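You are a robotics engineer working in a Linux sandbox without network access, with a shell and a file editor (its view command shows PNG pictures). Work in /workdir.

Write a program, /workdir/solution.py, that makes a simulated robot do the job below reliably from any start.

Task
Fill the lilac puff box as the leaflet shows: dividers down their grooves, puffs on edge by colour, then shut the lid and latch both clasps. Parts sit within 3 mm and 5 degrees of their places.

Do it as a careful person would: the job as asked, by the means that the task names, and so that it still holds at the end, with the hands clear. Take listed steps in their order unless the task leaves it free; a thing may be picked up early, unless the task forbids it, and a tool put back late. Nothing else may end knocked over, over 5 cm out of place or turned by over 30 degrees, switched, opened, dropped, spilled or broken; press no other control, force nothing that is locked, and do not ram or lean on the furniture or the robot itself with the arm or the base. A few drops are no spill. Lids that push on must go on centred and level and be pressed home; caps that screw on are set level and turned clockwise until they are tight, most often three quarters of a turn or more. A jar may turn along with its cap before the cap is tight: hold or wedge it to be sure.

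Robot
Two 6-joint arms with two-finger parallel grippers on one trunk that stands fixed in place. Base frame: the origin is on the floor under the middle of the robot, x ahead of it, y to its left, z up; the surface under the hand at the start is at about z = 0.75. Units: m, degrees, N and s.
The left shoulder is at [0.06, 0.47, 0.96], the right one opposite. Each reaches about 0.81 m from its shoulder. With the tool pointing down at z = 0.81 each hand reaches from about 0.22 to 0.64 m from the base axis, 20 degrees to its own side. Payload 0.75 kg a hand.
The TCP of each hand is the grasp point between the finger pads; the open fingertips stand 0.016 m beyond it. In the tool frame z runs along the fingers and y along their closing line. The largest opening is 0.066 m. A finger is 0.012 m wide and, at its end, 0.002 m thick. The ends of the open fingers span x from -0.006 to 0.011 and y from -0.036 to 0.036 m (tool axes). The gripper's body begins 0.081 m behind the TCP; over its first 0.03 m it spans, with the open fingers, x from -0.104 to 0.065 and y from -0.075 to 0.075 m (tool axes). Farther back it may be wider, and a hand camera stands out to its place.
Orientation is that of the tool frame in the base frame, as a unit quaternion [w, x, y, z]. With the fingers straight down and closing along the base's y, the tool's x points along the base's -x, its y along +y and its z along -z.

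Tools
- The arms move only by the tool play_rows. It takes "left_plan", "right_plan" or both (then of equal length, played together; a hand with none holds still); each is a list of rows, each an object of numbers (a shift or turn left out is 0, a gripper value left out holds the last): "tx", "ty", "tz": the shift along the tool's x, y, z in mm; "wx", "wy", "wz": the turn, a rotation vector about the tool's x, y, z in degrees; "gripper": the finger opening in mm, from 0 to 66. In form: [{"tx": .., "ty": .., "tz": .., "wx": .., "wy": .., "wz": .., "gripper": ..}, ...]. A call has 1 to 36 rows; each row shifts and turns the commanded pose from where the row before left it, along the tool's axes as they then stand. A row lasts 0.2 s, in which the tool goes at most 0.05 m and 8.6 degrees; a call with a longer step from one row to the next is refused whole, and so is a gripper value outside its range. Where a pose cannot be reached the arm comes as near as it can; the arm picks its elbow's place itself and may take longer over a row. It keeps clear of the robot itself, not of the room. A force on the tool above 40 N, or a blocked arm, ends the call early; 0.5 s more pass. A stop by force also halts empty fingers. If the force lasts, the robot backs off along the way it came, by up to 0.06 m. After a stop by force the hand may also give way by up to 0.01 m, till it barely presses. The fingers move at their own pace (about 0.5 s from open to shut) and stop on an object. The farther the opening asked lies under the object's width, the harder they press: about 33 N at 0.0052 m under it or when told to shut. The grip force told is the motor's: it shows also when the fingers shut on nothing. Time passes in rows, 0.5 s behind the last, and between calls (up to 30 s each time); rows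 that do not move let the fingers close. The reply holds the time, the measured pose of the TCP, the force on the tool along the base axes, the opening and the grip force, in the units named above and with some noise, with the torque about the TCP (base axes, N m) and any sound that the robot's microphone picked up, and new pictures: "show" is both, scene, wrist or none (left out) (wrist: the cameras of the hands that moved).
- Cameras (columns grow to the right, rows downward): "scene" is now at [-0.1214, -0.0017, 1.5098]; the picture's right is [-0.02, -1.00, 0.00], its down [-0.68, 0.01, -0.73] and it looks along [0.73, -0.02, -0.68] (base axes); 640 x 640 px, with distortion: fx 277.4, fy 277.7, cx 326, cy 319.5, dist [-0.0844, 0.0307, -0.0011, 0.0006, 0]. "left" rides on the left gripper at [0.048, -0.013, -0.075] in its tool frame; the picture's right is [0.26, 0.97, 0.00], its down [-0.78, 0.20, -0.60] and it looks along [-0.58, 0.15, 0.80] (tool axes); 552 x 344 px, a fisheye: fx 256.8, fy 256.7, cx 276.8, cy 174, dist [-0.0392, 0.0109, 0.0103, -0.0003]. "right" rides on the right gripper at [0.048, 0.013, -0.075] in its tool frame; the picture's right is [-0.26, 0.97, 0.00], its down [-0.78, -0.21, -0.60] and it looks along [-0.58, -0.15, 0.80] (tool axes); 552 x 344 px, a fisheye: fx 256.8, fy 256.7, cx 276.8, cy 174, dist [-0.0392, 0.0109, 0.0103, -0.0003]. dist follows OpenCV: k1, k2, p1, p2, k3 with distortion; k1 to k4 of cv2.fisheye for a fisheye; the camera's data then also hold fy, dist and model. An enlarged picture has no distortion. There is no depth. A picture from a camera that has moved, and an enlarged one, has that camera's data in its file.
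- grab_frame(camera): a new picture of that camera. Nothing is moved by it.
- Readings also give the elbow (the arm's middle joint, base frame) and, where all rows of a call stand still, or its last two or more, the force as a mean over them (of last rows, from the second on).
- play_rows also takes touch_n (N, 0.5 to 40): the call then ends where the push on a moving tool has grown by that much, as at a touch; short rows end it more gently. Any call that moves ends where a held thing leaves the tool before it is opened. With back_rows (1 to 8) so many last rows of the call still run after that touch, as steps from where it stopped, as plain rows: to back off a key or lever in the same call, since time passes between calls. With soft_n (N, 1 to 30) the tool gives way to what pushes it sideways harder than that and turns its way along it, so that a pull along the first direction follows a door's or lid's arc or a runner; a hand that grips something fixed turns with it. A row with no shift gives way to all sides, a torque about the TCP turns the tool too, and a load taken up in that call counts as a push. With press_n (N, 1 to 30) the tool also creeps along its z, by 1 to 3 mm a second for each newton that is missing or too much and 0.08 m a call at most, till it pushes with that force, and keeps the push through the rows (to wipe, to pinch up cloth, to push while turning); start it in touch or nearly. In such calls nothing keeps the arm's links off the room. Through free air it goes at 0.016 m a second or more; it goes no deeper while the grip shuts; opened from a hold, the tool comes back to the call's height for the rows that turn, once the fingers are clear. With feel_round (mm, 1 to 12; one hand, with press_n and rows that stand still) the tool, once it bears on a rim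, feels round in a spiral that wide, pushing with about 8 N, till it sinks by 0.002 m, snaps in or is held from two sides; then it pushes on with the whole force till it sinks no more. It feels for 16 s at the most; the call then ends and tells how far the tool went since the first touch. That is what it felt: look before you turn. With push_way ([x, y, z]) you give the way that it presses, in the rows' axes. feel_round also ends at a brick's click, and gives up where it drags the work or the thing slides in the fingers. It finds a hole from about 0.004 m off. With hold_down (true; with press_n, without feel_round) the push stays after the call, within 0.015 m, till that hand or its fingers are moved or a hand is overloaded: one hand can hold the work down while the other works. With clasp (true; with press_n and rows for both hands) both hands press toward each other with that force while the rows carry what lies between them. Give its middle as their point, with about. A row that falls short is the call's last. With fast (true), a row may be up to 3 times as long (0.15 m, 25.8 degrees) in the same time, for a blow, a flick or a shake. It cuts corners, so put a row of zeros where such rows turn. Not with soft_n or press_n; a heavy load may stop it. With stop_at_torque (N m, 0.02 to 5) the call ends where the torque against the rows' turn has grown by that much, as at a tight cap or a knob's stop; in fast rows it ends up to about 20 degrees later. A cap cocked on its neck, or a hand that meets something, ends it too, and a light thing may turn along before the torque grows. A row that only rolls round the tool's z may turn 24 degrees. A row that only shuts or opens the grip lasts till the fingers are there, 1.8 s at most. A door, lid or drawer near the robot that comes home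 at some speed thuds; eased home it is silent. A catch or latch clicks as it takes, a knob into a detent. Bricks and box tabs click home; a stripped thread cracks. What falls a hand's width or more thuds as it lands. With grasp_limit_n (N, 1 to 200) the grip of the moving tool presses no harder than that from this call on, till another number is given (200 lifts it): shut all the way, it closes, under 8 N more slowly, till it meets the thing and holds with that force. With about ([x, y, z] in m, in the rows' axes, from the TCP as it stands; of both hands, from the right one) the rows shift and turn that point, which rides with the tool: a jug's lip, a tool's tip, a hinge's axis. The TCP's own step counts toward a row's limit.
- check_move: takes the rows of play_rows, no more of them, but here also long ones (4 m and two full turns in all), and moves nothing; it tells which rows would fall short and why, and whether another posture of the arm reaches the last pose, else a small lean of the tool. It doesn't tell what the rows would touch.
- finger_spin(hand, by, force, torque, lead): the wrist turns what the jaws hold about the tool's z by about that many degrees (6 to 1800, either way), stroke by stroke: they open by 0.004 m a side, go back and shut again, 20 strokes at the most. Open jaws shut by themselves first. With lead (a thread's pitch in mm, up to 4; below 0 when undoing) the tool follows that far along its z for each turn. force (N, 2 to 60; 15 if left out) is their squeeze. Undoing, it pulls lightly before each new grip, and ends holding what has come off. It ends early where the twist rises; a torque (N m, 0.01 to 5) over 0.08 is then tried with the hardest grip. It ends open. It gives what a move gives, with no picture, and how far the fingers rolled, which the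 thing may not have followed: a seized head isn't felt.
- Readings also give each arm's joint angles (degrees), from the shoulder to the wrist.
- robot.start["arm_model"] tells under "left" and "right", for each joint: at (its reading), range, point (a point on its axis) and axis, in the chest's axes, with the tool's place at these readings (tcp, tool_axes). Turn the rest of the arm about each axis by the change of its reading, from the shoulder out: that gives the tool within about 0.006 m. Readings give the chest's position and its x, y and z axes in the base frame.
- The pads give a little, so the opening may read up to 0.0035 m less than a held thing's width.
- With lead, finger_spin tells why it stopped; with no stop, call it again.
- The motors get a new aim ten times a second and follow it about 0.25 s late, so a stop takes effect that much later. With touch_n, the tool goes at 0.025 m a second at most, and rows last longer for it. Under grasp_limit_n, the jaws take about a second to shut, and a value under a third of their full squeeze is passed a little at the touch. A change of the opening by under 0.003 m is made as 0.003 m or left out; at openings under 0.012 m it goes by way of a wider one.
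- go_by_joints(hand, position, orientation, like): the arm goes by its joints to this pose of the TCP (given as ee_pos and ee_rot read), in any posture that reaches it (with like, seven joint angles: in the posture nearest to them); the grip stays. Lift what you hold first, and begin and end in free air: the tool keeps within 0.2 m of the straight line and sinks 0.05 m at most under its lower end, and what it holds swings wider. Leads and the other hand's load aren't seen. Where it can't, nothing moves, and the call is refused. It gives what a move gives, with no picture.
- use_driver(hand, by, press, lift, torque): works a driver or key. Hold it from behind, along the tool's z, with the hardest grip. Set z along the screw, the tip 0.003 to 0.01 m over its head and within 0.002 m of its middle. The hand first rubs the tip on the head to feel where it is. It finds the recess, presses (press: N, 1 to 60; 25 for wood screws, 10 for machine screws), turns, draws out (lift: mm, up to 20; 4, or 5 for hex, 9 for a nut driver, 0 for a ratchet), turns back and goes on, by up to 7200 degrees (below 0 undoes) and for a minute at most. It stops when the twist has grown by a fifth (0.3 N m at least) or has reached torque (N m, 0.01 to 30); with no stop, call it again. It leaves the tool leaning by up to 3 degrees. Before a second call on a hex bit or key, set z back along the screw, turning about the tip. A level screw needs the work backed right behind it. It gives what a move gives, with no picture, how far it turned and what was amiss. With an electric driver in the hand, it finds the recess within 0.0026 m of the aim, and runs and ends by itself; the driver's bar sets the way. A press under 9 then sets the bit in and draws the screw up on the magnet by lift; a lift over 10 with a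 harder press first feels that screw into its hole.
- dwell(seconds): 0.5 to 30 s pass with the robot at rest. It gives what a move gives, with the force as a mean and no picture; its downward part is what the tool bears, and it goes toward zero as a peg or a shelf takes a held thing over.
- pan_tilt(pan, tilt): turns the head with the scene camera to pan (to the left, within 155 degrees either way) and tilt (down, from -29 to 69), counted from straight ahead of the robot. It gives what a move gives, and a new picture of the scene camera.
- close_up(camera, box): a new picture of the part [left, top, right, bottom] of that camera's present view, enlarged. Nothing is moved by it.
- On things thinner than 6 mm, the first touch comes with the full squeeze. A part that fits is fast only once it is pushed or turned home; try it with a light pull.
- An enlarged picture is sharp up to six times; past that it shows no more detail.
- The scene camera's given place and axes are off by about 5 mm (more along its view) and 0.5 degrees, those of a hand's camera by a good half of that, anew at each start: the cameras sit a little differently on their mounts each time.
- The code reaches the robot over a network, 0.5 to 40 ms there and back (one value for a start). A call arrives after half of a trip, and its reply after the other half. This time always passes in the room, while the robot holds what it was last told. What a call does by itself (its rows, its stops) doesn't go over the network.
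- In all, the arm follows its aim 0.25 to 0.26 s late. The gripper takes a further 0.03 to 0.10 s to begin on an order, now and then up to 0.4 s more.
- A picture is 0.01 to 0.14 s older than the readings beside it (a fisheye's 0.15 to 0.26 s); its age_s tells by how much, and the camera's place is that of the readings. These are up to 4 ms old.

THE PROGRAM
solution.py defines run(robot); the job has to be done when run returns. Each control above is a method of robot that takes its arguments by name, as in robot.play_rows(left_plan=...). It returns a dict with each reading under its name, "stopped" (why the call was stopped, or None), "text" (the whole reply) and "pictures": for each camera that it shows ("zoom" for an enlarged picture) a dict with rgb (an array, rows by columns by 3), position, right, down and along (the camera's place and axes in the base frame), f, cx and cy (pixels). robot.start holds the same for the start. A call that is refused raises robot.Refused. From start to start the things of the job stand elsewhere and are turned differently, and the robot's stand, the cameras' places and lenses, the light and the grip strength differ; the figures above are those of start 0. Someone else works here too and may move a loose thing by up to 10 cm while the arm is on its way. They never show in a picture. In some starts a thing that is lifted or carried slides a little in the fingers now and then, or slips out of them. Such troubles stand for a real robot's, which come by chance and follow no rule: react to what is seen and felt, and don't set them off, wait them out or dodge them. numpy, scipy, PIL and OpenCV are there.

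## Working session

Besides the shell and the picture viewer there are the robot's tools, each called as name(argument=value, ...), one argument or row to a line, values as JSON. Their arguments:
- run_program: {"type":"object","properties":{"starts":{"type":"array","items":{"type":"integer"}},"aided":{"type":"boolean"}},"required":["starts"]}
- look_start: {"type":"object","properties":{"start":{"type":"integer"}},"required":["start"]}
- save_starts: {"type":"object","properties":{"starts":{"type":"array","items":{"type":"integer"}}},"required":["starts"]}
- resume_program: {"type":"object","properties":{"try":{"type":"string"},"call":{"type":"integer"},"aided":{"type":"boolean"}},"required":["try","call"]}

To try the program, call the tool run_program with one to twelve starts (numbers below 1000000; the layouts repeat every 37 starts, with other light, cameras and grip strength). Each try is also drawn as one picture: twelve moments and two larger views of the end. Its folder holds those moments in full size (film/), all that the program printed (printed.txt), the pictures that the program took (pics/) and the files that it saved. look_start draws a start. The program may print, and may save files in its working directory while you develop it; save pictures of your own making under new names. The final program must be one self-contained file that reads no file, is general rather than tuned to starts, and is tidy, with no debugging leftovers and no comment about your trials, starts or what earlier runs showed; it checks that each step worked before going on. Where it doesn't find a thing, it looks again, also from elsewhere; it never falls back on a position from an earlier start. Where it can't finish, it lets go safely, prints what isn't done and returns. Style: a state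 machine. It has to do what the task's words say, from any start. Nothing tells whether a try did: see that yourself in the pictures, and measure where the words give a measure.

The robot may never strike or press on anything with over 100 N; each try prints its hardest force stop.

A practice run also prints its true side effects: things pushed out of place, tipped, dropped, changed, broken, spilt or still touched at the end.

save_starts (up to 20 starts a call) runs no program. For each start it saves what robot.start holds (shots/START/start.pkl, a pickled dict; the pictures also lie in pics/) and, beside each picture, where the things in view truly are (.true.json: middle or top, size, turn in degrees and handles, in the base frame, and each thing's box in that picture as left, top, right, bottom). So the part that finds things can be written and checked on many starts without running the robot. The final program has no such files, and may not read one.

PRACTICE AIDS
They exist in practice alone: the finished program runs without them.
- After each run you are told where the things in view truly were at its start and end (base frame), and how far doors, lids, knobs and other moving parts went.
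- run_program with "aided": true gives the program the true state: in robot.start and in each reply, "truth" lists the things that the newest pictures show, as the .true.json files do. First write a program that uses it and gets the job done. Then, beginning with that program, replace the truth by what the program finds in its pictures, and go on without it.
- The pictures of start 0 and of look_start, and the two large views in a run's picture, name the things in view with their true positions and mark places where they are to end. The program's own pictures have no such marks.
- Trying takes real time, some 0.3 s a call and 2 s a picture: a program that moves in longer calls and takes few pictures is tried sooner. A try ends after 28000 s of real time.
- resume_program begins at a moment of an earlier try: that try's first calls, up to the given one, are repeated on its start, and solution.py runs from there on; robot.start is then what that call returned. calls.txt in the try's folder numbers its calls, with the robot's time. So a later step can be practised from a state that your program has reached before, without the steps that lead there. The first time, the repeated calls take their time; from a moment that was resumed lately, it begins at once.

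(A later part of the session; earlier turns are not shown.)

```bash
cd /workdir && cat src/geo.py src/track.py
```

```text
from functools import cached_property

import cv2
import numpy as np
from scipy.spatial.transform import Rotation as Rot

# ---------------------------------------------------------------- rigid motions

def rot(axis, degrees):
    return Rot.from_euler(axis, degrees, degrees=True).as_matrix()


def pose(R=np.eye(3), p=(0, 0, 0)):
    T = np.eye(4)
    T[:3, :3] = R
    T[:3, 3] = p
    return T


def shift(x=0.0, y=0.0, z=0.0):
    return pose(p=(x, y, z))


def turn(axis, degrees):
    return pose(rot(axis, degrees))


def inv(T):
    return pose(T[:3, :3].T, -T[:3, :3].T @ T[:3, 3])


def apply(T, points):
    return np.asarray(points, float) @ T[:3, :3].T + T[:3, 3]


def from_vec(v):
    """Pose from three shifts (m) and a rotation vector (rad)."""
    return pose(Rot.from_rotvec(v[3:6]).as_matrix(), v[:3])


def to_vec(T):
    return np.r_[T[:3, 3], Rot.from_matrix(T[:3, :3]).as_rotvec()]


def yaw_of(T):
    return float(np.degrees(np.arctan2(-T[0, 1], T[1, 1])))


def flat_pose(x, y, z, yaw):
    return pose(rot('z', yaw), (x, y, z))


def unit(v):
    v = np.asarray(v, float)
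    return v / np.linalg.norm(v, axis=-1, keepdims=True)


DOWN = pose(np.diag([-1.0, 1.0, -1.0]))

# ---------------------------------------------------------------- arm kinematics

SIDE = {'left': 1.0, 'right': -1.0}
UPPER_ARM = (0.05955, 0.3)
FOREARM = 0.3
HAND = 0.1998
JOINT_LOW = np.radians([-175, -104, 2, -175, -105, -175])
JOINT_HIGH = np.radians([175, 70, 178, 175, 126, 175])


def shoulder(name):
    return np.array([0.06, 0.47 * SIDE[name], 0.96])


def forward(name, q):
    c, s = np.cos(q), np.sin(q)
    rz = lambda i: np.array([[c[i], -s[i], 0], [s[i], c[i], 0], [0, 0, 1]])
    ry = lambda i: np.array([[c[i], 0, s[i]], [0, 1, 0], [-s[i], 0, c[i]]])
    upper = rz(0) @ ry(1)
    fore = upper @ ry(2)
    tool = fore @ rz(3) @ ry(4) @ rz(5)
    p = shoulder(name) + upper @ [UPPER_ARM[0], 0, UPPER_ARM[1]] + FOREARM * fore[:, 2] + HAND * tool[:, 2]
    return pose(tool, p)


def wrist_reach(name, T):
    return float(np.linalg.norm(T[:3, 3] - HAND * T[:3, 2] - shoulder(name)))


def inverse(name, T):
    """Joint angles (elbow up, wrist bent down) for a tool pose, or None."""
    w = T[:3, 3] - HAND * T[:3, 2] - shoulder(name)
    upper, bend = np.hypot(*UPPER_ARM), np.arctan2(*UPPER_ARM)
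    r, d = np.hypot(w[0], w[1]), np.linalg.norm(w)
    c = (d * d - upper ** 2 - FOREARM ** 2) / (2 * upper * FOREARM)
    if abs(c) > 1:
        return None
    elbow = np.arccos(c)
    q = np.zeros(6)
    q[0] = np.arctan2(w[1], w[0])
    q[1] = np.arctan2(r, w[2]) - np.arctan2(FOREARM * np.sin(elbow), upper + FOREARM * c) - bend
    q[2] = elbow + bend
    M = (rot('z', np.degrees(q[0])) @ rot('y', np.degrees(q[1] + q[2]))).T @ T[:3, :3]
    q[3] = np.arctan2(M[1, 2], M[0, 2])
    q[4] = np.arccos(np.clip(M[2, 2], -1, 1))
    q[5] = np.arctan2(M[2, 1], -M[2, 0])
    return q if np.all(q > JOINT_LOW) and np.all(q < JOINT_HIGH) else None

# ---------------------------------------------------------------- pictures

class View:
    """A picture with its camera model; T is the camera's pose as the robot reads it."""

    def __init__(self, picture, cast=None):
        self.cast = cast
        self.rgb = picture['rgb']
        self.h, self.w = self.rgb.shape[:2]
        axes = np.column_stack([picture[k] for k in ('right', 'down', 'along')])
        u, _, vt = np.linalg.svd(axes)
        self.T = pose(u @ vt, picture['position'])
        self.f = np.array([picture['f'], picture.get('fy', picture['f'])], float)
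        self.c = np.array([picture['cx'], picture['cy']], float)
        self.model = picture.get('model')
        self.dist = np.array(picture.get('dist', ()), float)

    def distort(self, xy):
        r2 = np.sum(xy * xy, -1, keepdims=True)
        k = self.dist
        if self.model == 'fisheye':
            r = np.sqrt(r2) + 1e-12
            t = np.arctan(r)
            return xy / r * t * (1 + t * t * (k[0] + t * t * (k[1] + t * t * (k[2] + t * t * k[3]))))
        if self.model and len(k):
            x, y = xy[..., :1], xy[..., 1:]
            skew = np.concatenate([2 * k[2] * x * y + k[3] * (r2 + 2 * x * x),
                                   k[2] * (r2 + 2 * y * y) + 2 * k[3] * x * y], -1)
            return xy * (1 + r2 * (k[0] + r2 * (k[1] + r2 * k[4]))) + skew
        return xy

    def pixels(self, points):
        """Pixels of points that are given in the camera's own frame."""
        points = np.asarray(points, float)
        return self.distort(points[..., :2] / np.maximum(points[..., 2:], 1e-3)) * self.f + self.c

    def project(self, points):
        return self.pixels(apply(inv(self.T), points))

    def rays(self, uv):
        """Directions of pixels in the camera's own frame."""
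        want = (np.asarray(uv, float) - self.c) / self.f
        xy = want.copy()
        if self.model:
            for _ in range(30):
                gain = 1 + np.sum(xy * xy, -1, keepdims=True) if self.model == 'fisheye' else 1
                xy = xy + (want - self.distort(xy)) * np.sqrt(gain)
        return np.concatenate([xy, np.ones_like(xy[..., :1])], -1)

    def on_plane(self, uv, z):
        d = self.rays(uv) @ self.T[:3, :3].T
        return self.T[:3, 3] + d * (z - self.T[2, 3]) / d[..., 2:]

    @cached_property
    def smooth(self):
        return cv2.GaussianBlur(self.rgb.astype(np.float32), (0, 0), 0.7)

    @cached_property
    def white(self):
        """The colour of the pale table top."""
        rgb = self.smooth[::4, ::4].reshape(-1, 3) + 1
        top = rgb.max(1)
        pale = rgb[rgb.min(1) > 0.8 * top]
        pale = pale if len(pale) > 100 else rgb
        pale = pale[pale.max(1) >= np.percentile(pale.max(1), 60)]
        if self.cast is not None:
            return self.cast * np.median(pale[:, 1]) / self.cast[1]
        blue = pale[:, 2] / pale[:, 1]
        return np.median(pale[blue <= np.percentile(blue, 60)], 0)

    @cached_property
    def grey(self):
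        """Brightness, with the table at 1."""
        return (self.smooth / self.white).max(2)

    @cached_property
    def hidden(self):
        """Where the black robot covers the picture."""
        rgb = self.smooth / self.white
        dark = (self.grey < 0.42) & (self.grey - rgb.min(2) < 0.2 * self.grey + 0.03)
        dark = cv2.morphologyEx(dark.astype(np.uint8), cv2.MORPH_OPEN, np.ones((5, 5), np.uint8))
        return cv2.dilate(dark, np.ones((5, 5), np.uint8)) > 0

    @cached_property
    def logs(self):
        return np.log(self.smooth / self.white + 0.025).astype(np.float32)

    @cached_property
    def hue(self):
        """Logarithms of red and of blue over green, zero on the table."""
        return self.logs[..., [0, 2]] - self.logs[..., 1:2]

    @cached_property
    def tint(self):
        return np.where(self.hidden[..., None], np.float32('nan'), self.hue)

    @cached_property
    def shade(self):
        shade = np.log(self.grey + 0.025).astype(np.float32)
        shade[self.hidden] = np.nan
        return shade

    @cached_property
    def lilac(self):
        return np.ascontiguousarray(self.tint[..., 1])

    @cached_property
    def plastic(self):
        """The lilac tint, unknown on things of a strong colour."""
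        strong = (np.linalg.norm(self.hue - np.float32([0.04, 0.1]), axis=2) > 0.27).astype(np.uint8)
        strong = cv2.dilate(cv2.morphologyEx(strong, cv2.MORPH_OPEN, np.ones((3, 3), np.uint8)), np.ones((5, 5), np.uint8))
        return np.where(strong > 0, np.float32('nan'), self.lilac)

    @cached_property
    def wood(self):
        return self.tint[..., 0] - self.tint[..., 1]

# ---------------------------------------------------------------- fitting line models to pictures

RANDOM = np.random.default_rng(0)


def sample(image, uv, border=np.nan):
    uv = np.asarray(uv, np.float32)
    flat = uv.reshape(uv.shape[0], -1, 2)
    out = cv2.remap(image, flat[..., 0], flat[..., 1], cv2.INTER_LINEAR,
                    borderMode=cv2.BORDER_CONSTANT, borderValue=(border,) * 4)
    return out.reshape(uv.shape[:-1] + image.shape[2:])


def line_points(a, b, spacing):
    """Points along a straight piece, each with the piece's direction."""
    a, b = np.asarray(a, float), np.asarray(b, float)
    n = max(1, int(round(np.linalg.norm(b - a) / spacing)))
    s = (np.arange(n)[:, None] + 0.5) / n
    return np.hstack([a + s * (b - a), np.tile(unit(b - a), (n, 1))])


def profiles(view, image, points, tangents, reach, step=0.5, along=2.0):
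    """Picture values across model lines (camera frame): pixels, normals, offsets, values."""
    uv = view.pixels(points)
    t = unit(view.pixels(points + 1e-4 * tangents) - uv + 1e-9)
    n = np.column_stack([-t[:, 1], t[:, 0]])
    offsets = np.arange(-reach, reach + step / 2, step)
    grid = uv[:, None] + offsets[None, :, None] * n[:, None]
    values = np.mean([sample(image, grid + s * along * t[:, None]) for s in (-1, -0.5, 0, 0.5, 1)], 0)
    return uv, n, offsets, values


def window_mean(values, offsets, low, high):
    """Means of each profile over [offset + low, offset + high]; low and high are per profile."""
    step = offsets[1] - offsets[0]
    bad = np.isnan(values)
    stack = np.dstack([np.cumsum(np.where(bad, 0, values), 1), np.cumsum(bad, 1)]).astype(np.float32)
    rows = np.arange(len(values))[:, None] + np.zeros(len(offsets))

    def at(d):
        return sample(stack, np.dstack([np.arange(len(offsets)) - 0.5 + d[:, None] / step, rows]))

    total = at(high) - at(low)
    return np.where(total[..., 1] < 0.01, total[..., 0] * step / (high - low)[:, None], np.nan)


def find_ridges(view, image, T, lines, width, reach, faint):
    """How well a bright line shows at each distance from the model's lines."""
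    points, tangents = apply(T, lines[:, :3]), lines[:, 3:6] @ T[:3, :3].T
    w = np.clip(width * view.f[0] / np.maximum(points[:, 2], 0.02), 1.5, 30)
    side = np.maximum(w / 2, 1.5)
    uv, n, offsets, values = profiles(view, image, points, tangents, np.ceil(reach + w.max() + 3))
    middle = window_mean(values, offsets, -w / 2, w / 2)
    before = window_mean(values, offsets, -w / 2 - side, -w / 2)
    after = window_mean(values, offsets, w / 2, w / 2 + side)
    score = np.sqrt(np.clip(middle - before, 0, None) * np.clip(middle - after, 0, None))
    return evidence(lines, uv, n, score[:, np.abs(offsets) <= reach] / faint)


def find_steps(view, image, T, lines, reach, faint):
    """How much the value rises toward the side that columns 6 to 8 name; of colours, how much they differ."""
    points, tangents = apply(T, lines[:, :3]), lines[:, 3:6] @ T[:3, :3].T
    uv, n, offsets, values = profiles(view, image, points, tangents, np.ceil(reach + 5))
    w = np.full(len(points), 2.0)
    rises = [window_mean(v, offsets, 0 * w, w) - window_mean(v, offsets, -w, 0 * w)
             for v in np.atleast_3d(values).transpose(2, 0, 1)]
    if image.ndim == 3:
        score = np.linalg.norm(rises, axis=0)
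    else:
        inward = view.pixels(points + 1e-4 * lines[:, 6:9] @ T[:3, :3].T) - uv
        score = rises[0] * np.sign(np.sum(inward * n, 1))[:, None]
    return evidence(lines, uv, n, score[:, np.abs(offsets) <= reach] / faint)


def evidence(lines, uv, n, score):
    """A row for each model point in view: the point, its pixel, its normal, then scores by half pixels."""
    rows = np.column_stack([lines[:, :3], uv, n, np.clip(np.nan_to_num(score), 0, None)])
    return rows[np.isfinite(score[:, score.shape[1] // 2])]


def best_peaks(rows):
    """A row for each model point: the point, the pixel of its best peak, the normal, a weight."""
    score = rows[:, 7:]
    offsets = (np.arange(score.shape[1]) - score.shape[1] // 2) / 2
    inner = score[:, 1:-1]
    peak = (inner >= score[:, :-2]) & (inner > score[:, 2:])
    k = np.argmax(peak * inner * (1 - 0.3 * (offsets[1:-1] / offsets[-1]) ** 2), 1) + 1
    i = np.arange(len(score))
    a, b, c = score[i, k - 1], score[i, k], score[i, k + 1]
    found = peak[i, k - 1] & (b > 1)
    place = found * (offsets[k] + 0.25 * (a - c) / np.minimum(a - 2 * b + c, -1e-9))
    return np.column_stack([rows[:, :3], rows[:, 3:5] + place[:, None] * rows[:, 5:7], rows[:, 5:7],
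                            found * np.clip(b / 4, 0, 1)])


def misses(view, T, found):
    return np.sum((view.pixels(apply(T, found[:, :3])) - found[:, 3:5]) * found[:, 5:7], 1)


def slopes(function, x):
    value = function(x)
    return value, np.stack([(function(x + 1e-6 * e) - value) / 1e-6 for e in np.eye(len(x))], -1)


def draw_steps(J, sigma, spread, count):
    """Random steps, the first of them zero, that move a model's pixels by about spread."""
    cover = np.linalg.inv(J.T @ J * (3 / len(J) / spread ** 2) + np.diag(1 / sigma ** 2))
    steps = RANDOM.normal(size=(count, len(sigma))) @ np.linalg.cholesky(cover).T
    steps[0] = 0
    return steps


class Fit:
    """Fits numbers x, known to within sigma, so that a model at place(x) meets its edges in a view."""

    def __init__(self, view, edges, place, sigma, reach, start=None):
        self.view, self.edges, self.place, self.sigma = view, edges, place, sigma
        self.x = np.zeros(len(sigma)) if start is None else start
        while reach > 4:
            self.scan(reach)
            reach = np.ceil(reach / 2.5)
        for reach in (4, 3, 2.5):
            self.refine(reach)
        self.T = place(self.x)
        self.met = (np.abs(misses(view, self.T, self.found)) < 1.0) & (self.found[:, 7] > 0)
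        self.count = int(self.met.sum())
        self.share = self.count / max(len(self.found), 1)

    def scan(self, reach):
        """Draws ever closer rounds of trials that gather the most edge strength."""
        rows = self.edges(self.view, self.place(self.x), reach)
        if len(rows) < 6:
            return
        J = slopes(lambda x: misses(self.view, self.place(x), rows), self.x)[1]
        strength = np.clip(rows[:, 7:] / 4, 0, 1).astype(np.float32)
        middle, step = strength.shape[1] // 2, np.zeros(len(self.x))
        for spread in reach * np.array([0.5, 0.5, 0.3, 0.2, 0.1, 0.05]):
            scores = cv2.GaussianBlur(strength, (0, 0), 0.5 + spread / 3, sigmaY=1e-3)
            scores[:, [0, -1]] = 0
            trials = step + draw_steps(J, self.sigma, spread, 1500)
            at = np.clip(np.rint(2 * trials @ J.T).astype(int) + middle, 0, 2 * middle)
            gathered = scores[np.arange(len(J)), at].sum(1)
            step = trials[np.argmax(gathered - 0.3 * np.sum(((self.x + trials) / self.sigma) ** 2, 1))]
        self.x = self.x + step

    def refine(self, reach):
        self.found = found = best_peaks(self.edges(self.view, self.place(self.x), reach))
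        prior = 1 / (2 * self.sigma) ** 2
        for _ in range(3):
            r, J = slopes(lambda x: misses(self.view, self.place(x), found), self.x)
            w = found[:, 7] / (1 + (r / (reach / 2.5)) ** 2) ** 2
            self.cover = np.linalg.inv(J.T @ (J * w[:, None]) + np.diag(prior))
            self.x = self.x - self.cover @ (J.T @ (w * r) + prior * self.x)

    def doubt(self, function):
        """The largest standard error of a point that depends on the fitted numbers."""
        J = slopes(function, self.x)[1]
        return float(np.sqrt(np.linalg.eigvalsh(J @ self.cover @ J.T).max()))


def search(view, thing, place, sigma, count):
    """Draws trials of numbers x for the best cover of a thing's colour patch: x and a score up to 1."""
    colouring = np.nan_to_num(thing.colouring(view) - 0.5).astype(np.float32)
    x = np.zeros(len(sigma))
    for spread in (60, 30, 15, 8, 4):
        points, signs = thing.patch(inv(place(x))[:3, 3])
        uv, J = slopes(lambda x: view.pixels(apply(place(x), points)), x)
        near = np.all(np.abs(uv - [view.w / 2, view.h / 2]) < 0.6 * view.w, 1) & (apply(place(x), points)[:, 2] > 0.03)
        if near.sum() < 10:
            return x, 0.0
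        steps = draw_steps(J[near].reshape(-1, len(x)), sigma, spread, count)
        blurred = cv2.GaussianBlur(colouring, (0, 0), 1 + spread / 15)
        scores = sample(blurred, uv[near] + np.tensordot(steps, J[near], (1, 2)), 0.0) @ signs[near]
        x = x + steps[np.argmax(scores - 0.001 * np.sum(((x + steps) / sigma) ** 2, 1))]
    return x, scores.max()
```

```bash
cd /workdir && cat src/things.py src/arm.py
```

```text
# ---------------------------------------------------------------- the things, in their own frames

TABLE = 0.75
GROOVES = [0.088, 0.044, 0.0, -0.044, -0.088]
PUFF_RADIUS = 0.027
PUFF_TINTS = {'brown': (0.40, -0.21), 'purple': (0.28, 0.64), 'pink': (0.73, 0.23),
              'yellow': (0.20, -1.27), 'green': (-0.60, -0.44), 'blue': (-0.50, 0.30)}
HINGE = shift(0.053, 0, 0.0582)


def edge_points(a, b, inward, spacing):
    side = line_points(a, b, spacing)
    return np.hstack([side, np.tile(inward, (len(side), 1))])


def frame_lines(half_x, half_y, z, gap, spacing):
    """The four straight sides of a level rectangle, with inward directions."""
    sides = [((s * half_x, gap - half_y, z), (s * half_x, half_y - gap, z), (-s, 0, 0)) for s in (-1, 1)]
    sides += [((gap - half_x, s * half_y, z), (half_x - gap, s * half_y, z), (0, -s, 0)) for s in (-1, 1)]
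    return np.vstack([edge_points(*side, spacing) for side in sides])


def moved_lines(T, lines):
    return np.hstack([apply(T, lines[:, :3])] + [lines[:, k:k + 3] @ T[:3, :3].T for k in range(3, lines.shape[1], 3)])


def lid_pose(angle):
    return HINGE @ turn('y', angle) @ inv(HINGE)


def stepped_outline(eye, steps):
    """The outline of a stack of slabs; steps are (half x, half y, z) of their edges."""
    lines = []
    for axis, s in ((0, -1), (0, 1), (1, -1), (1, 1)):
        step = max(steps, key=lambda e: (e[axis] - s * eye[axis]) / (eye[2] - e[2]))
        a, b, inward = np.array(step, float), np.array(step, float), np.zeros(3)
        a[axis] = b[axis] = s * step[axis]
        b[1 - axis] -= 0.004
        a[1 - axis] = -b[1 - axis]
        inward[axis] = -s
        lines.append(edge_points(a, b, inward, 0.006))
    return np.vstack(lines)


def hull_lines(eye, corners, spacing):
    """The outline of a convex body as the eye sees it, with inward directions."""
    rays = unit(corners - eye)
    axes = np.linalg.svd(rays.mean(0)[None])[2]
    seen = rays @ axes[1:].T / np.maximum(rays @ unit(rays.mean(0)), 0.05)[:, None]
    hull = corners[cv2.convexHull(seen.astype(np.float32), returnPoints=False)[:, 0]]
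    lines = np.vstack([line_points(a, b, spacing) for a, b in zip(hull, np.roll(hull, -1, 0))])
    return np.hstack([lines, unit(corners.mean(0) - lines[:, :3])])


def corners_of(xs, ys, zs):
    return np.array([(x, y, z) for x in xs for y in ys for z in zs], float)


def band_lines(eye, centre, count=48):
    """The part of a puff's dark band that faces the eye; the puff's axis is y."""
    a = np.linspace(0, 2 * np.pi, count, endpoint=False)
    out = np.column_stack([np.cos(a), 0 * a, np.sin(a)])
    points = centre + PUFF_RADIUS * out
    lines = np.hstack([points, np.column_stack([-np.sin(a), 0 * a, np.cos(a)])])
    return lines[np.sum(unit(eye - points) * out, 1) > 0.4]


PUFF_SHAPE = (0.0222, 0.0045, 0.008)


def puff_outline(eye, count=56):
    """Points, directions and inward normals of a puff's outline as the eye sees it."""
    flat, round_, half = PUFF_SHAPE
    sight = unit(-eye)
    u = unit(np.cross(sight, [1e-3, 1, 0]))
    a = np.linspace(0, 2 * np.pi, 720, endpoint=False)[:, None]
    across = np.cos(a) * u + np.sin(a) * np.cross(sight, u)
    n = across
    for _ in range(4):
        stretched = n * [round_, half, round_]
        points = flat * unit(n * [1, 0, 1] + 1e-9) + unit(stretched) * [round_, half, round_]
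        size = np.sum(points * across, 1) / (np.linalg.norm(eye) + points @ sight)
        n = unit(across - size[:, None] * sight)
    seen = (points - eye) / ((points - eye) @ sight)[:, None]
    run = np.r_[0, np.cumsum(np.linalg.norm(np.diff(seen, axis=0), axis=1))]
    run = run / run[-1] + 1.5 * a[:, 0] / (2 * np.pi)
    at = np.linspace(0, run[-1], count, endpoint=False)
    points, n = (np.column_stack([np.interp(at, run, c) for c in v.T]) for v in (points, n))
    return np.hstack([points, unit(np.cross(n, points - eye)), -n])


class Divider:
    name = 'divider'
    play = np.r_[0.002, 0.0003, 0.0015, np.radians([0.5, 1.5, 0.4])]
    half = np.array([0.0465, 0.00115, 0.027])

    def form(self, x):
        return from_vec(x)

    def edges(self, view, T, reach):
        eye, (x, y, z) = inv(T)[:3, 3], self.half
        s = np.sign(eye[1])
        sides = [((0.005 - x, d, z), (x - 0.005, d, z), 0.003) for d in (-y, y)]
        sides += [((0.002 - x, s * y, -z), (x - 0.002, s * y, -z), 0.003)]
        for end in (-x, x):
            sides.append(((end, s * y, 0.002 - z), (end, s * y, z - 0.005), 0.002))
            if eye[0] / end > 1.1:
                sides.append(((end, -s * y, 0.002 - z), (end, -s * y, z - 0.005), 0.002))
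                sides.append(((end, -y / 3, -z), (end, y / 3, -z), 0.0002))
        lines = np.vstack([line_points(*side) for side in sides])
        return find_steps(view, np.dstack([3 * view.tint, view.shade]), T, lines, reach, 0.04)


class Puff:
    """A foam disc whose axis is y; a grip makes it thinner."""
    play = np.r_[0.002, 0.0007, 0.002, np.radians([1.5, 0.01, 1.5]), 0.1]

    def __init__(self, colour):
        self.colour, self.name, self.squash = colour, colour + ' puff', 1.0

    def form(self, x):
        return from_vec(x) @ np.diag([1, self.squash + x[6], 1, 1])

    def likeness(self, view):
        want = np.float32(PUFF_TINTS[self.colour])
        size = np.linalg.norm(want)
        along, across = view.hue @ want / size, view.hue @ (want[::-1] * np.float32([1, -1])) / size
        return (np.minimum(along, size) - np.minimum(np.abs(across), 0.5)) / size

    def edges(self, view, T, reach):
        eye = np.linalg.inv(T)[:3, 3]
        outline = find_steps(view, self.likeness(view), T, puff_outline(eye), reach, 0.05)
        band = find_ridges(view, -view.logs.max(2), T, band_lines(eye, np.zeros(3), 72), 0.002, reach, 0.08)
        return np.vstack([outline, band])


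class Clasp:
    """A yellow flap that hangs from its hinge, which is its y axis."""
    name = 'clasp'
    corners = corners_of((-0.0037, 0), (-0.0162, 0.0162), (-0.0203, 0.004))

    @staticmethod
    def hinge(y):
        return shift(-0.055, y, 0.0643)

    def form(self, x):
        return from_vec(x)

    def edges(self, view, T, reach):
        outline = hull_lines(inv(T)[:3, 3], self.corners, 0.002)
        return find_steps(view, np.clip(-view.lilac, -0.2, 0.6), T, outline, reach, 0.1)


def patch_of(outline, margin):
    """Points just inside and just outside an outline, with their signs."""
    points = [outline[::3, :3] + d * margin * outline[::3, 6:9] for d in (1, 3, -1, -3)]
    return np.vstack(points), np.repeat([1, 1, -1, -1], len(points[0])) / (2 * len(points[0]))


def finger_lines(eye, opening):
    """The outline of both fingertips in the tool frame, with inward directions."""
    lines = []
    for s in (-1, 1):
        y = s * (opening / 2 - 0.00013)
        near, far = np.array([0.0088, y + s * 0.0017, 0.0164]), np.array([-0.0012, y, 0.0164])
        pieces = [(near, near + 0.026 * np.array([0.189, s * 0.459, -1]), (-1, 0, 0))]
        if s * (y - eye[1]) > 0.004:
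            pieces += [(far, far + 0.026 * np.array([-0.354, s * 0.097, -1]), (0, s, 0)),
                       (far + [0.001, 0, 0], far + [0.009, 0, 0], (0, s, 0))]
        lines += [edge_points(a, b, inward, np.linalg.norm(b - a) / 12)[1:] for a, b, inward in pieces]
    return np.vstack(lines)


class Box:
    name = 'box'
    turns = range(-75, 76, 15)

    def __init__(self):
        self.pose, self.lid, self.dividers = None, 180.0, set()
        rim, lid_rim = frame_lines(0.0489, 0.13315, 0.0565, 0.007, 0.004), frame_lines(0.0489, 0.1332, 0.06015, 0.007, 0.007)
        self.rim, self.lid_rim = (lines[self.plain(lines)] for lines in (rim, lid_rim))
        self.ribs = np.vstack([line_points((x, y + d, 0.005), (x, y + d, 0.045), 0.007)
                               for x in (-0.0446, 0.0446) for y in GROOVES for d in (-0.003, 0.003)])

    @staticmethod
    def plain(lines):
        """Which points of a rim are clear of the catches and the hinges."""
        x, y = lines[:, 0], np.abs(lines[:, 1])
        catch = (x < -0.048) & (np.abs(y - 0.075) < 0.016)
        hinge = (x > 0.048) & ((y < 0.012) | (np.abs(y - 0.096) < 0.012))
        return ~catch & ~hinge

    def colouring(self, view):
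        return np.clip(view.lilac / 0.09, 0, 1) * (np.abs(view.tint[..., 0] - 0.05) < 0.15)

    def patch(self, eye):
        body = stepped_outline(eye, [(0.05, 0.134, 0.0), (0.05, 0.134, 0.058)])
        if self.lid > 150:
            lid = stepped_outline(eye - [0.106, 0, 0], [(0.05, 0.134, 0.047), (0.05, 0.134, 0.058)])
            body = np.vstack([body[body[:, 6] >= 0], moved_lines(shift(0.106), lid[lid[:, 6] <= 0])])
        return patch_of(body, 0.006)

    def edges(self, view, T, reach):
        return (self.open_edges if self.lid else self.shut_edges)(view, T, reach)

    def shut_edges(self, view, T, reach):
        corners = np.vstack([corners_of((-x, x), (-y, y), (z,)) for x, y, z in (
            (0.0506, 0.131, 0), (0.048, 0.1338, 0), (0.0502, 0.1325, 0.0715), (0.0475, 0.1353, 0.0715))])
        beads = np.vstack([line_points((-0.0487, -0.125, z), (-0.0487, 0.125, z), 0.008) for z in (0.0565, 0.0694)])
        plain = np.where(np.isnan(view.plastic), np.float32('nan'), view.shade)
        return np.vstack([find_steps(view, view.plastic, T, hull_lines(inv(T)[:3, 3], corners, 0.005), reach, 0.02),
                          find_ridges(view, plain, T, beads, 0.003, reach, 0.02)])

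    def open_edges(self, view, T, reach):
        eye = inv(T)[:3, 3]
        outside = np.sum((eye - self.rim[:, :3]) * -self.rim[:, 6:9], 1)
        grazing = np.abs(outside) < 0.25 * (eye[2] - 0.0565)
        lines = np.vstack([self.rim[~grazing], moved_lines(lid_pose(self.lid), self.lid_rim)])
        found = [find_ridges(view, view.plastic, T, lines, 0.0035, reach, 0.015)]
        if grazing.any():
            clean = self.rim[grazing]
            clean[:, 6:9] *= np.where(outside[grazing] > 0, -1, 1)[:, None]
            clean[:, :3] -= 0.00183 * clean[:, 6:9]
            found.append(find_steps(view, view.plastic, T, clean, reach, 0.012))
        sight = np.abs(eye - self.ribs[:, :3])
        ribs = self.ribs[(sight[:, 1] < 0.7 * sight[:, 0]) & (sight[:, 0] > 0.3 * sight[:, 2])]
        if len(ribs) and view.f[0] / np.linalg.norm(eye) > 1200:
            found.append(find_ridges(view, view.plastic, T, ribs, 0.0018, reach, 0.012))
        if self.dividers:
            tops = [line_points((-0.036, GROOVES[k], 0.058), (0.036, GROOVES[k], 0.058), 0.012) for k in self.dividers]
            found.append(find_ridges(view, view.shade, T, np.vstack(tops), 0.0023, reach, 0.06))
        return np.vstack(found)


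class Stand:
    """A stepped wooden plate with slots."""
    turns = range(-75, 91, 15)

    def __init__(self):
        self.pose, self.full = None, set(range(len(self.slots)))

    def colouring(self, view):
        strength = np.linalg.norm(view.tint, axis=2)
        return np.clip(np.maximum(view.wood / 0.25, strength / 0.2 - 1.5), 0, 1)

    def patch(self, eye):
        return patch_of(stepped_outline(eye, self.steps), 0.005)

    def edges(self, view, T, reach):
        plate = find_steps(view, view.wood, T, stepped_outline(inv(T)[:3, 3], self.steps), reach, 0.05)
        return np.vstack([plate, self.contents(view, T, reach)]) if self.full else plate


class Rack(Stand):
    name = 'rack'
    steps = [(0.0695, 0.1093, 0.0), (0.0695, 0.1093, 0.008), (0.0595, 0.098, 0.02)]
    slots = [np.array([0.0, y, 0.035]) for y in (0.076, 0.038, 0.0, -0.038, -0.076)]

    def contents(self, view, T, reach):
        tops = [line_points(self.slots[k] + [-0.042, 0, 0.027], self.slots[k] + [0.042, 0, 0.027], 0.006)
                for k in self.full]
        return find_ridges(view, view.shade, T, np.vstack(tops), 0.002, reach, 0.06)


class Tray(Stand):
    name = 'tray'
    steps = [(0.1215, 0.1092, 0.0), (0.1215, 0.1092, 0.008), (0.1115, 0.099, 0.02)]
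    slots = [np.array([x, y, 0.035]) for x in (-0.08, 0.0, 0.08) for y in (0.078, 0.026, -0.026, -0.078)]

    def contents(self, view, T, reach):
        bands = np.vstack([band_lines(inv(T)[:3, 3], self.slots[k], 36) for k in self.full])
        return find_ridges(view, -view.shade, T, bands[bands[:, 2] > 0.025], 0.003, reach, 0.08)


def planar(x):
    return flat_pose(x[0], x[1], 0, np.degrees(x[2]))


def find_on_table(view, thing):
    """The thing's pose on the table from a picture of the head camera, or None."""
    xs, ys = np.arange(0.1, 0.8, 0.01), np.arange(-0.7, 0.7, 0.01)
    grid = np.dstack(np.meshgrid(xs, ys, indexing='ij') + (np.full((len(xs), len(ys)), TABLE + 0.02),))
    amount = cv2.GaussianBlur(np.nan_to_num(sample(thing.colouring(view), view.project(grid))), (0, 0), 5)
    trials = []
    for _ in range(3):
        centre = grid[np.unravel_index(amount.argmax(), amount.shape)]
        amount[np.linalg.norm(grid - centre, axis=2) < 0.17] = 0
        for yaw in thing.turns:
            seed = flat_pose(centre[0], centre[1], TABLE, yaw)
            x, score = search(view, thing, lambda x: inv(view.T) @ seed @ planar(x), np.array([0.04, 0.03, 0.1]), 500)
            trials.append((score, seed @ planar(x)))
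    best = None
    for score, seed in sorted(trials, key=lambda t: -t[0])[:4]:
        fit = Fit(view, thing.edges, lambda x: inv(view.T) @ seed @ planar(x) @ shift(z=x[3]),
                  np.array([0.01, 0.01, 0.05, 0.002]), 8)
        if score > 0.45 and fit.share > 0.2 and (best is None or fit.count > best[0]):
            best = fit.count, seed @ planar(fit.x)

# ---------------------------------------------------------------- one arm

TIP = shift(0.0038, 0, 0.0164)


class Trouble(Exception):
    """A step did not work out; the text says what was seen."""


def quaternion_pose(position, q):
    return pose(Rot.from_quat([q[1], q[2], q[3], q[0]]).as_matrix(), position)


def nominal_mount(name):
    s = SIDE[name]
    along = unit([-0.5768, 0.1527 * s, 0.8025])
    right = unit([0.2562 * s, 0.9666, 0.0])
    right = unit(right - along * (right @ along))
    return pose(np.column_stack([right, np.cross(along, right), along]), [0.0483, -0.0128 * s, -0.0742])


def lead(q, sense):
    """How far the command has to lie ahead of joints that move in the given sense, for weight and friction."""
    load = 1.6 * (UPPER_ARM[0] * np.cos(q[1]) + UPPER_ARM[1] * np.sin(q[1])) + FOREARM * np.sin(q[1] + q[2]) - 0.4
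    sag = np.array([0, -0.8 - 1.7 * load, -0.5, 0, -0.05, 0])
    return np.radians(sag + sense * np.array([0.25, 0.53 + load, 0.37, 0.11, 0.08, 0.24]))


def with_lead(goal, start):
    return goal + lead(goal, np.clip((goal - start) / np.radians(0.06), -1, 1))


class Arm:
    """Keeps the commanded joints and the calibration of one arm."""

    def __init__(self, robot, name):
        self.robot, self.name = robot, name
        self.mount = nominal_mount(name)
        self.offset = np.zeros(6)
        self.doubt = np.radians([0.3, 0.3, 0.3, 3.0, 3.0, 3.0])
        self.cast = self.held = None
        self.lens = View(robot.start['pictures'][name])
        self.read(robot.start)
        self.lose_track()

    def lose_track(self):
        self.command = self.q + lead(self.q, 0)
        self.unsure = np.full(6, np.radians(1.0) ** 2)

    def keep_track(self, start, last):
        """Corrects the reckoned command by where the joints have come to rest; last began the move's final leg."""
        moved = self.q - last
        stuck = np.abs(moved) < np.radians(0.2)
        ahead = np.clip(self.command - self.q, lead(self.q, -1), lead(self.q, 1))
        ahead = np.where(stuck, ahead, lead(self.q, np.sign(moved)))
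        self.unsure += np.radians(0.03) ** 2 + (0.004 * np.abs(self.q - start).max()) ** 2
        gain = self.unsure / (self.unsure + np.radians(np.where(stuck, 0.3, 0.17)) ** 2)
        self.command = self.command + gain * (self.q + ahead - self.command)
        self.unsure *= 1 - gain * ~stuck

    def read(self, reply):
        n = self.name
        self.reply = reply
        self.width = reply[n + '_gripper_width']
        self.force = np.array(reply.get(n + '_mean force', reply[n + '_force']), float)
        q = np.radians(np.array(reply[n + '_joint angles'], float)[[0, 1, 3, 4, 5, 6]])
        q[[0, 3, 5]] *= -SIDE[n]
        turned = quaternion_pose((0, 0, 0), reply[n + '_ee_rot'])

        def misfit(q):
            T = forward(n, q)
            elbow = shoulder(n) + rot('z', np.degrees(q[0])) @ rot('y', np.degrees(q[1])) @ [UPPER_ARM[0], 0, UPPER_ARM[1]]
            return np.r_[T[:3, 3] - reply[n + '_ee_pos'], elbow - reply[n + '_elbow'], 0.05 * to_vec(inv(turned) @ T)[3:]]

        r, J = slopes(misfit, q)
        self.q = q - np.linalg.solve(J.T @ J + 0.06 ** 2 * np.eye(6), J.T @ r)

    @property
    def tool(self):
        """Where the tool truly is, as far as the pictures have shown."""
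        return forward(self.name, self.q + self.offset)

    def joints_for(self, T):
        q = inverse(self.name, T)
        if q is None or wrist_reach(self.name, T) > 0.602:
            raise Trouble('the %s arm cannot reach %s' % (self.name, T[:3, 3].round(3)))
        return q - self.offset

    def rows_to(self, joints, step, spin=6.0):
        """Rows that lead the command through the given joint angles."""
        rows, q0 = [], self.command
        for q1 in joints:
            n = 1
            while True:
                path = [forward(self.name, q0 + (q1 - q0) * k / n) for k in range(n + 1)]
                moves = np.array([to_vec(inv(a) @ b) for a, b in zip(path, path[1:])])
                excess = max(np.linalg.norm(moves[:, :3], axis=1).max() / step,
                             np.degrees(np.linalg.norm(moves[:, 3:], axis=1).max()) / spin)
                if excess <= 1:
                    break
                n = max(n + 1, int(n * excess))
            for move in moves:
                values = np.r_[1000 * move[:3], np.degrees(move[3:])]
                rows.append(dict(zip(('tx', 'ty', 'tz', 'wx', 'wy', 'wz'), map(float, values))))
            q0 = q1
        return rows

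    def play(self, path, step, spin, **options):
        """Leads the joints along a path that begins where they are; tells why it was stopped, if it was."""
        commands = [with_lead(path[1], path[0]) - path[1] + path[0]] + [with_lead(b, a) for a, b in zip(path, path[1:])]
        rows = self.rows_to(commands, step, spin) + [{'tx': 0.0}] * 2
        for k in range(0, len(rows), 36):
            reply = self.robot.play_rows(**{self.name + '_plan': rows[k:k + 36]}, **options)
            self.read(reply)
            if reply['stopped']:
                print('STOP', self.name, reply['stopped'])
                self.lose_track()
                return reply['stopped']
        self.command = commands[-1]
        MOVES.append((self.name, path[-2], path[-1], self.command, self.q, step))
        self.keep_track(path[0], path[-2])
        return None

    def travel(self, *poses):
        """A quick move through free air."""
        return self.play([self.q] + [self.joints_for(T) for T in poses], 0.04, 8.0)

    def glide(self, goal, step=0.01, **options):
        """A slow, straight move."""
        start = self.tool
        way = to_vec(inv(start) @ goal)
        count = int(np.ceil(max(np.linalg.norm(way[:3]) / 0.025, np.linalg.norm(way[3:]) / 0.1, 1e-3)))
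        path = [self.q] + [self.joints_for(start @ from_vec(way * k / count)) for k in range(1, count + 1)]
        return self.play(path, step, 4.0, **options)

    def off_by(self, goal):
        way = to_vec(inv(self.tool) @ goal)
        return float(np.hypot(np.linalg.norm(way[:3]), 0.04 * np.linalg.norm(way[3:])))

    def settle(self, goal, within=0.0006, tries=3):
        for _ in range(tries):
            if self.off_by(goal) < within:
                return
            self.glide(goal)

    def grip(self, opening, **options):
        rows = [{'gripper': 1000.0 * opening}]
        self.read(self.robot.play_rows(**{self.name + '_plan': rows}, **options))

    def picture(self, half=0.95, down=-0.55, right=0.0):
        """An undistorted picture round a direction of the hand's camera."""
        ends = self.lens.pixels([[right - half, down, 1], [right + half, down, 1]])
        row = np.clip(ends[:, 1].mean(), 8, self.lens.h - 8)
        box = [max(ends[0, 0], 0), row - 6, min(ends[1, 0], self.lens.w), row + 6]
        reply = self.robot.close_up(camera=self.name, box=[int(round(v)) for v in box])
        return View(reply['pictures']['zoom'], self.cast)

    def calibrate(self, view):
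        """Finds the camera's place on the hand from the fingertips' outline."""
        def edges(view, T, reach):
            return find_steps(view, -view.grey, T, finger_lines(inv(T)[:3, 3], self.width), reach, 0.08)

        nominal = nominal_mount(self.name)
        fit = Fit(view, edges, lambda x: inv(nominal @ from_vec(x)), np.repeat([0.003, 0.005], 3), 24)
        if fit.share > 0.7:
            self.mount = inv(fit.T)
        return fit.share > 0.7

    def locate(self, thing, view, spread=(0.003, 0.003, 0.01), wide=False):
        """Fits a thing on the table and this arm's joint errors to a picture; tells whether it fitted."""
        def place(x):
            return inv(forward(self.name, self.q + self.offset + x[:6]) @ self.mount) @ thing.pose @ planar(x[6:])

        sigma = np.r_[self.doubt, spread]
        start = search(view, thing, place, sigma, 4000)[0] if wide else None
        self.fit = fit = Fit(view, thing.edges, place, sigma, np.ceil((0.13 if wide else 0.08) * view.f[0]), start)
        fit.blur = fit.doubt(lambda x: (inv(place(x)) @ inv(self.mount) @ TIP)[:3, 3])
        if fit.share < 0.45 or fit.count < 30:
            return False
        if self.cast is None:
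            self.cast = view.white
        self.offset = self.offset + fit.x[:6]
        self.doubt = np.radians([0.15, 0.15, 0.15, 0.5, 0.5, 0.5])
        thing.pose = thing.pose @ planar(fit.x[6:])
        return True

    def inspect(self, part, view):
        """Fits the pose of the held part to a picture; tells whether it fitted."""
        self.fit = fit = Fit(view, part.edges, lambda x: inv(self.mount) @ self.held @ part.form(x), part.play,
                             np.ceil(0.04 * view.f[0]))
        if fit.share < 0.5 or fit.count < 15:
            return False
        self.held = self.held @ from_vec(fit.x)
        return True

    def spot(self, part, guess, view, sigma):
        """The pose of a part near a guess as this arm's camera sees it, or None."""
        seen = inv(self.tool @ self.mount) @ guess
        self.fit = fit = Fit(view, part.edges, lambda x: seen @ part.form(x), sigma,
                             np.ceil(2.5 * sigma[:3].max() / seen[2, 3] * view.f[0] + 3))
        return guess @ from_vec(fit.x) if fit.share > 0.4 and fit.count >= 15 else None
```

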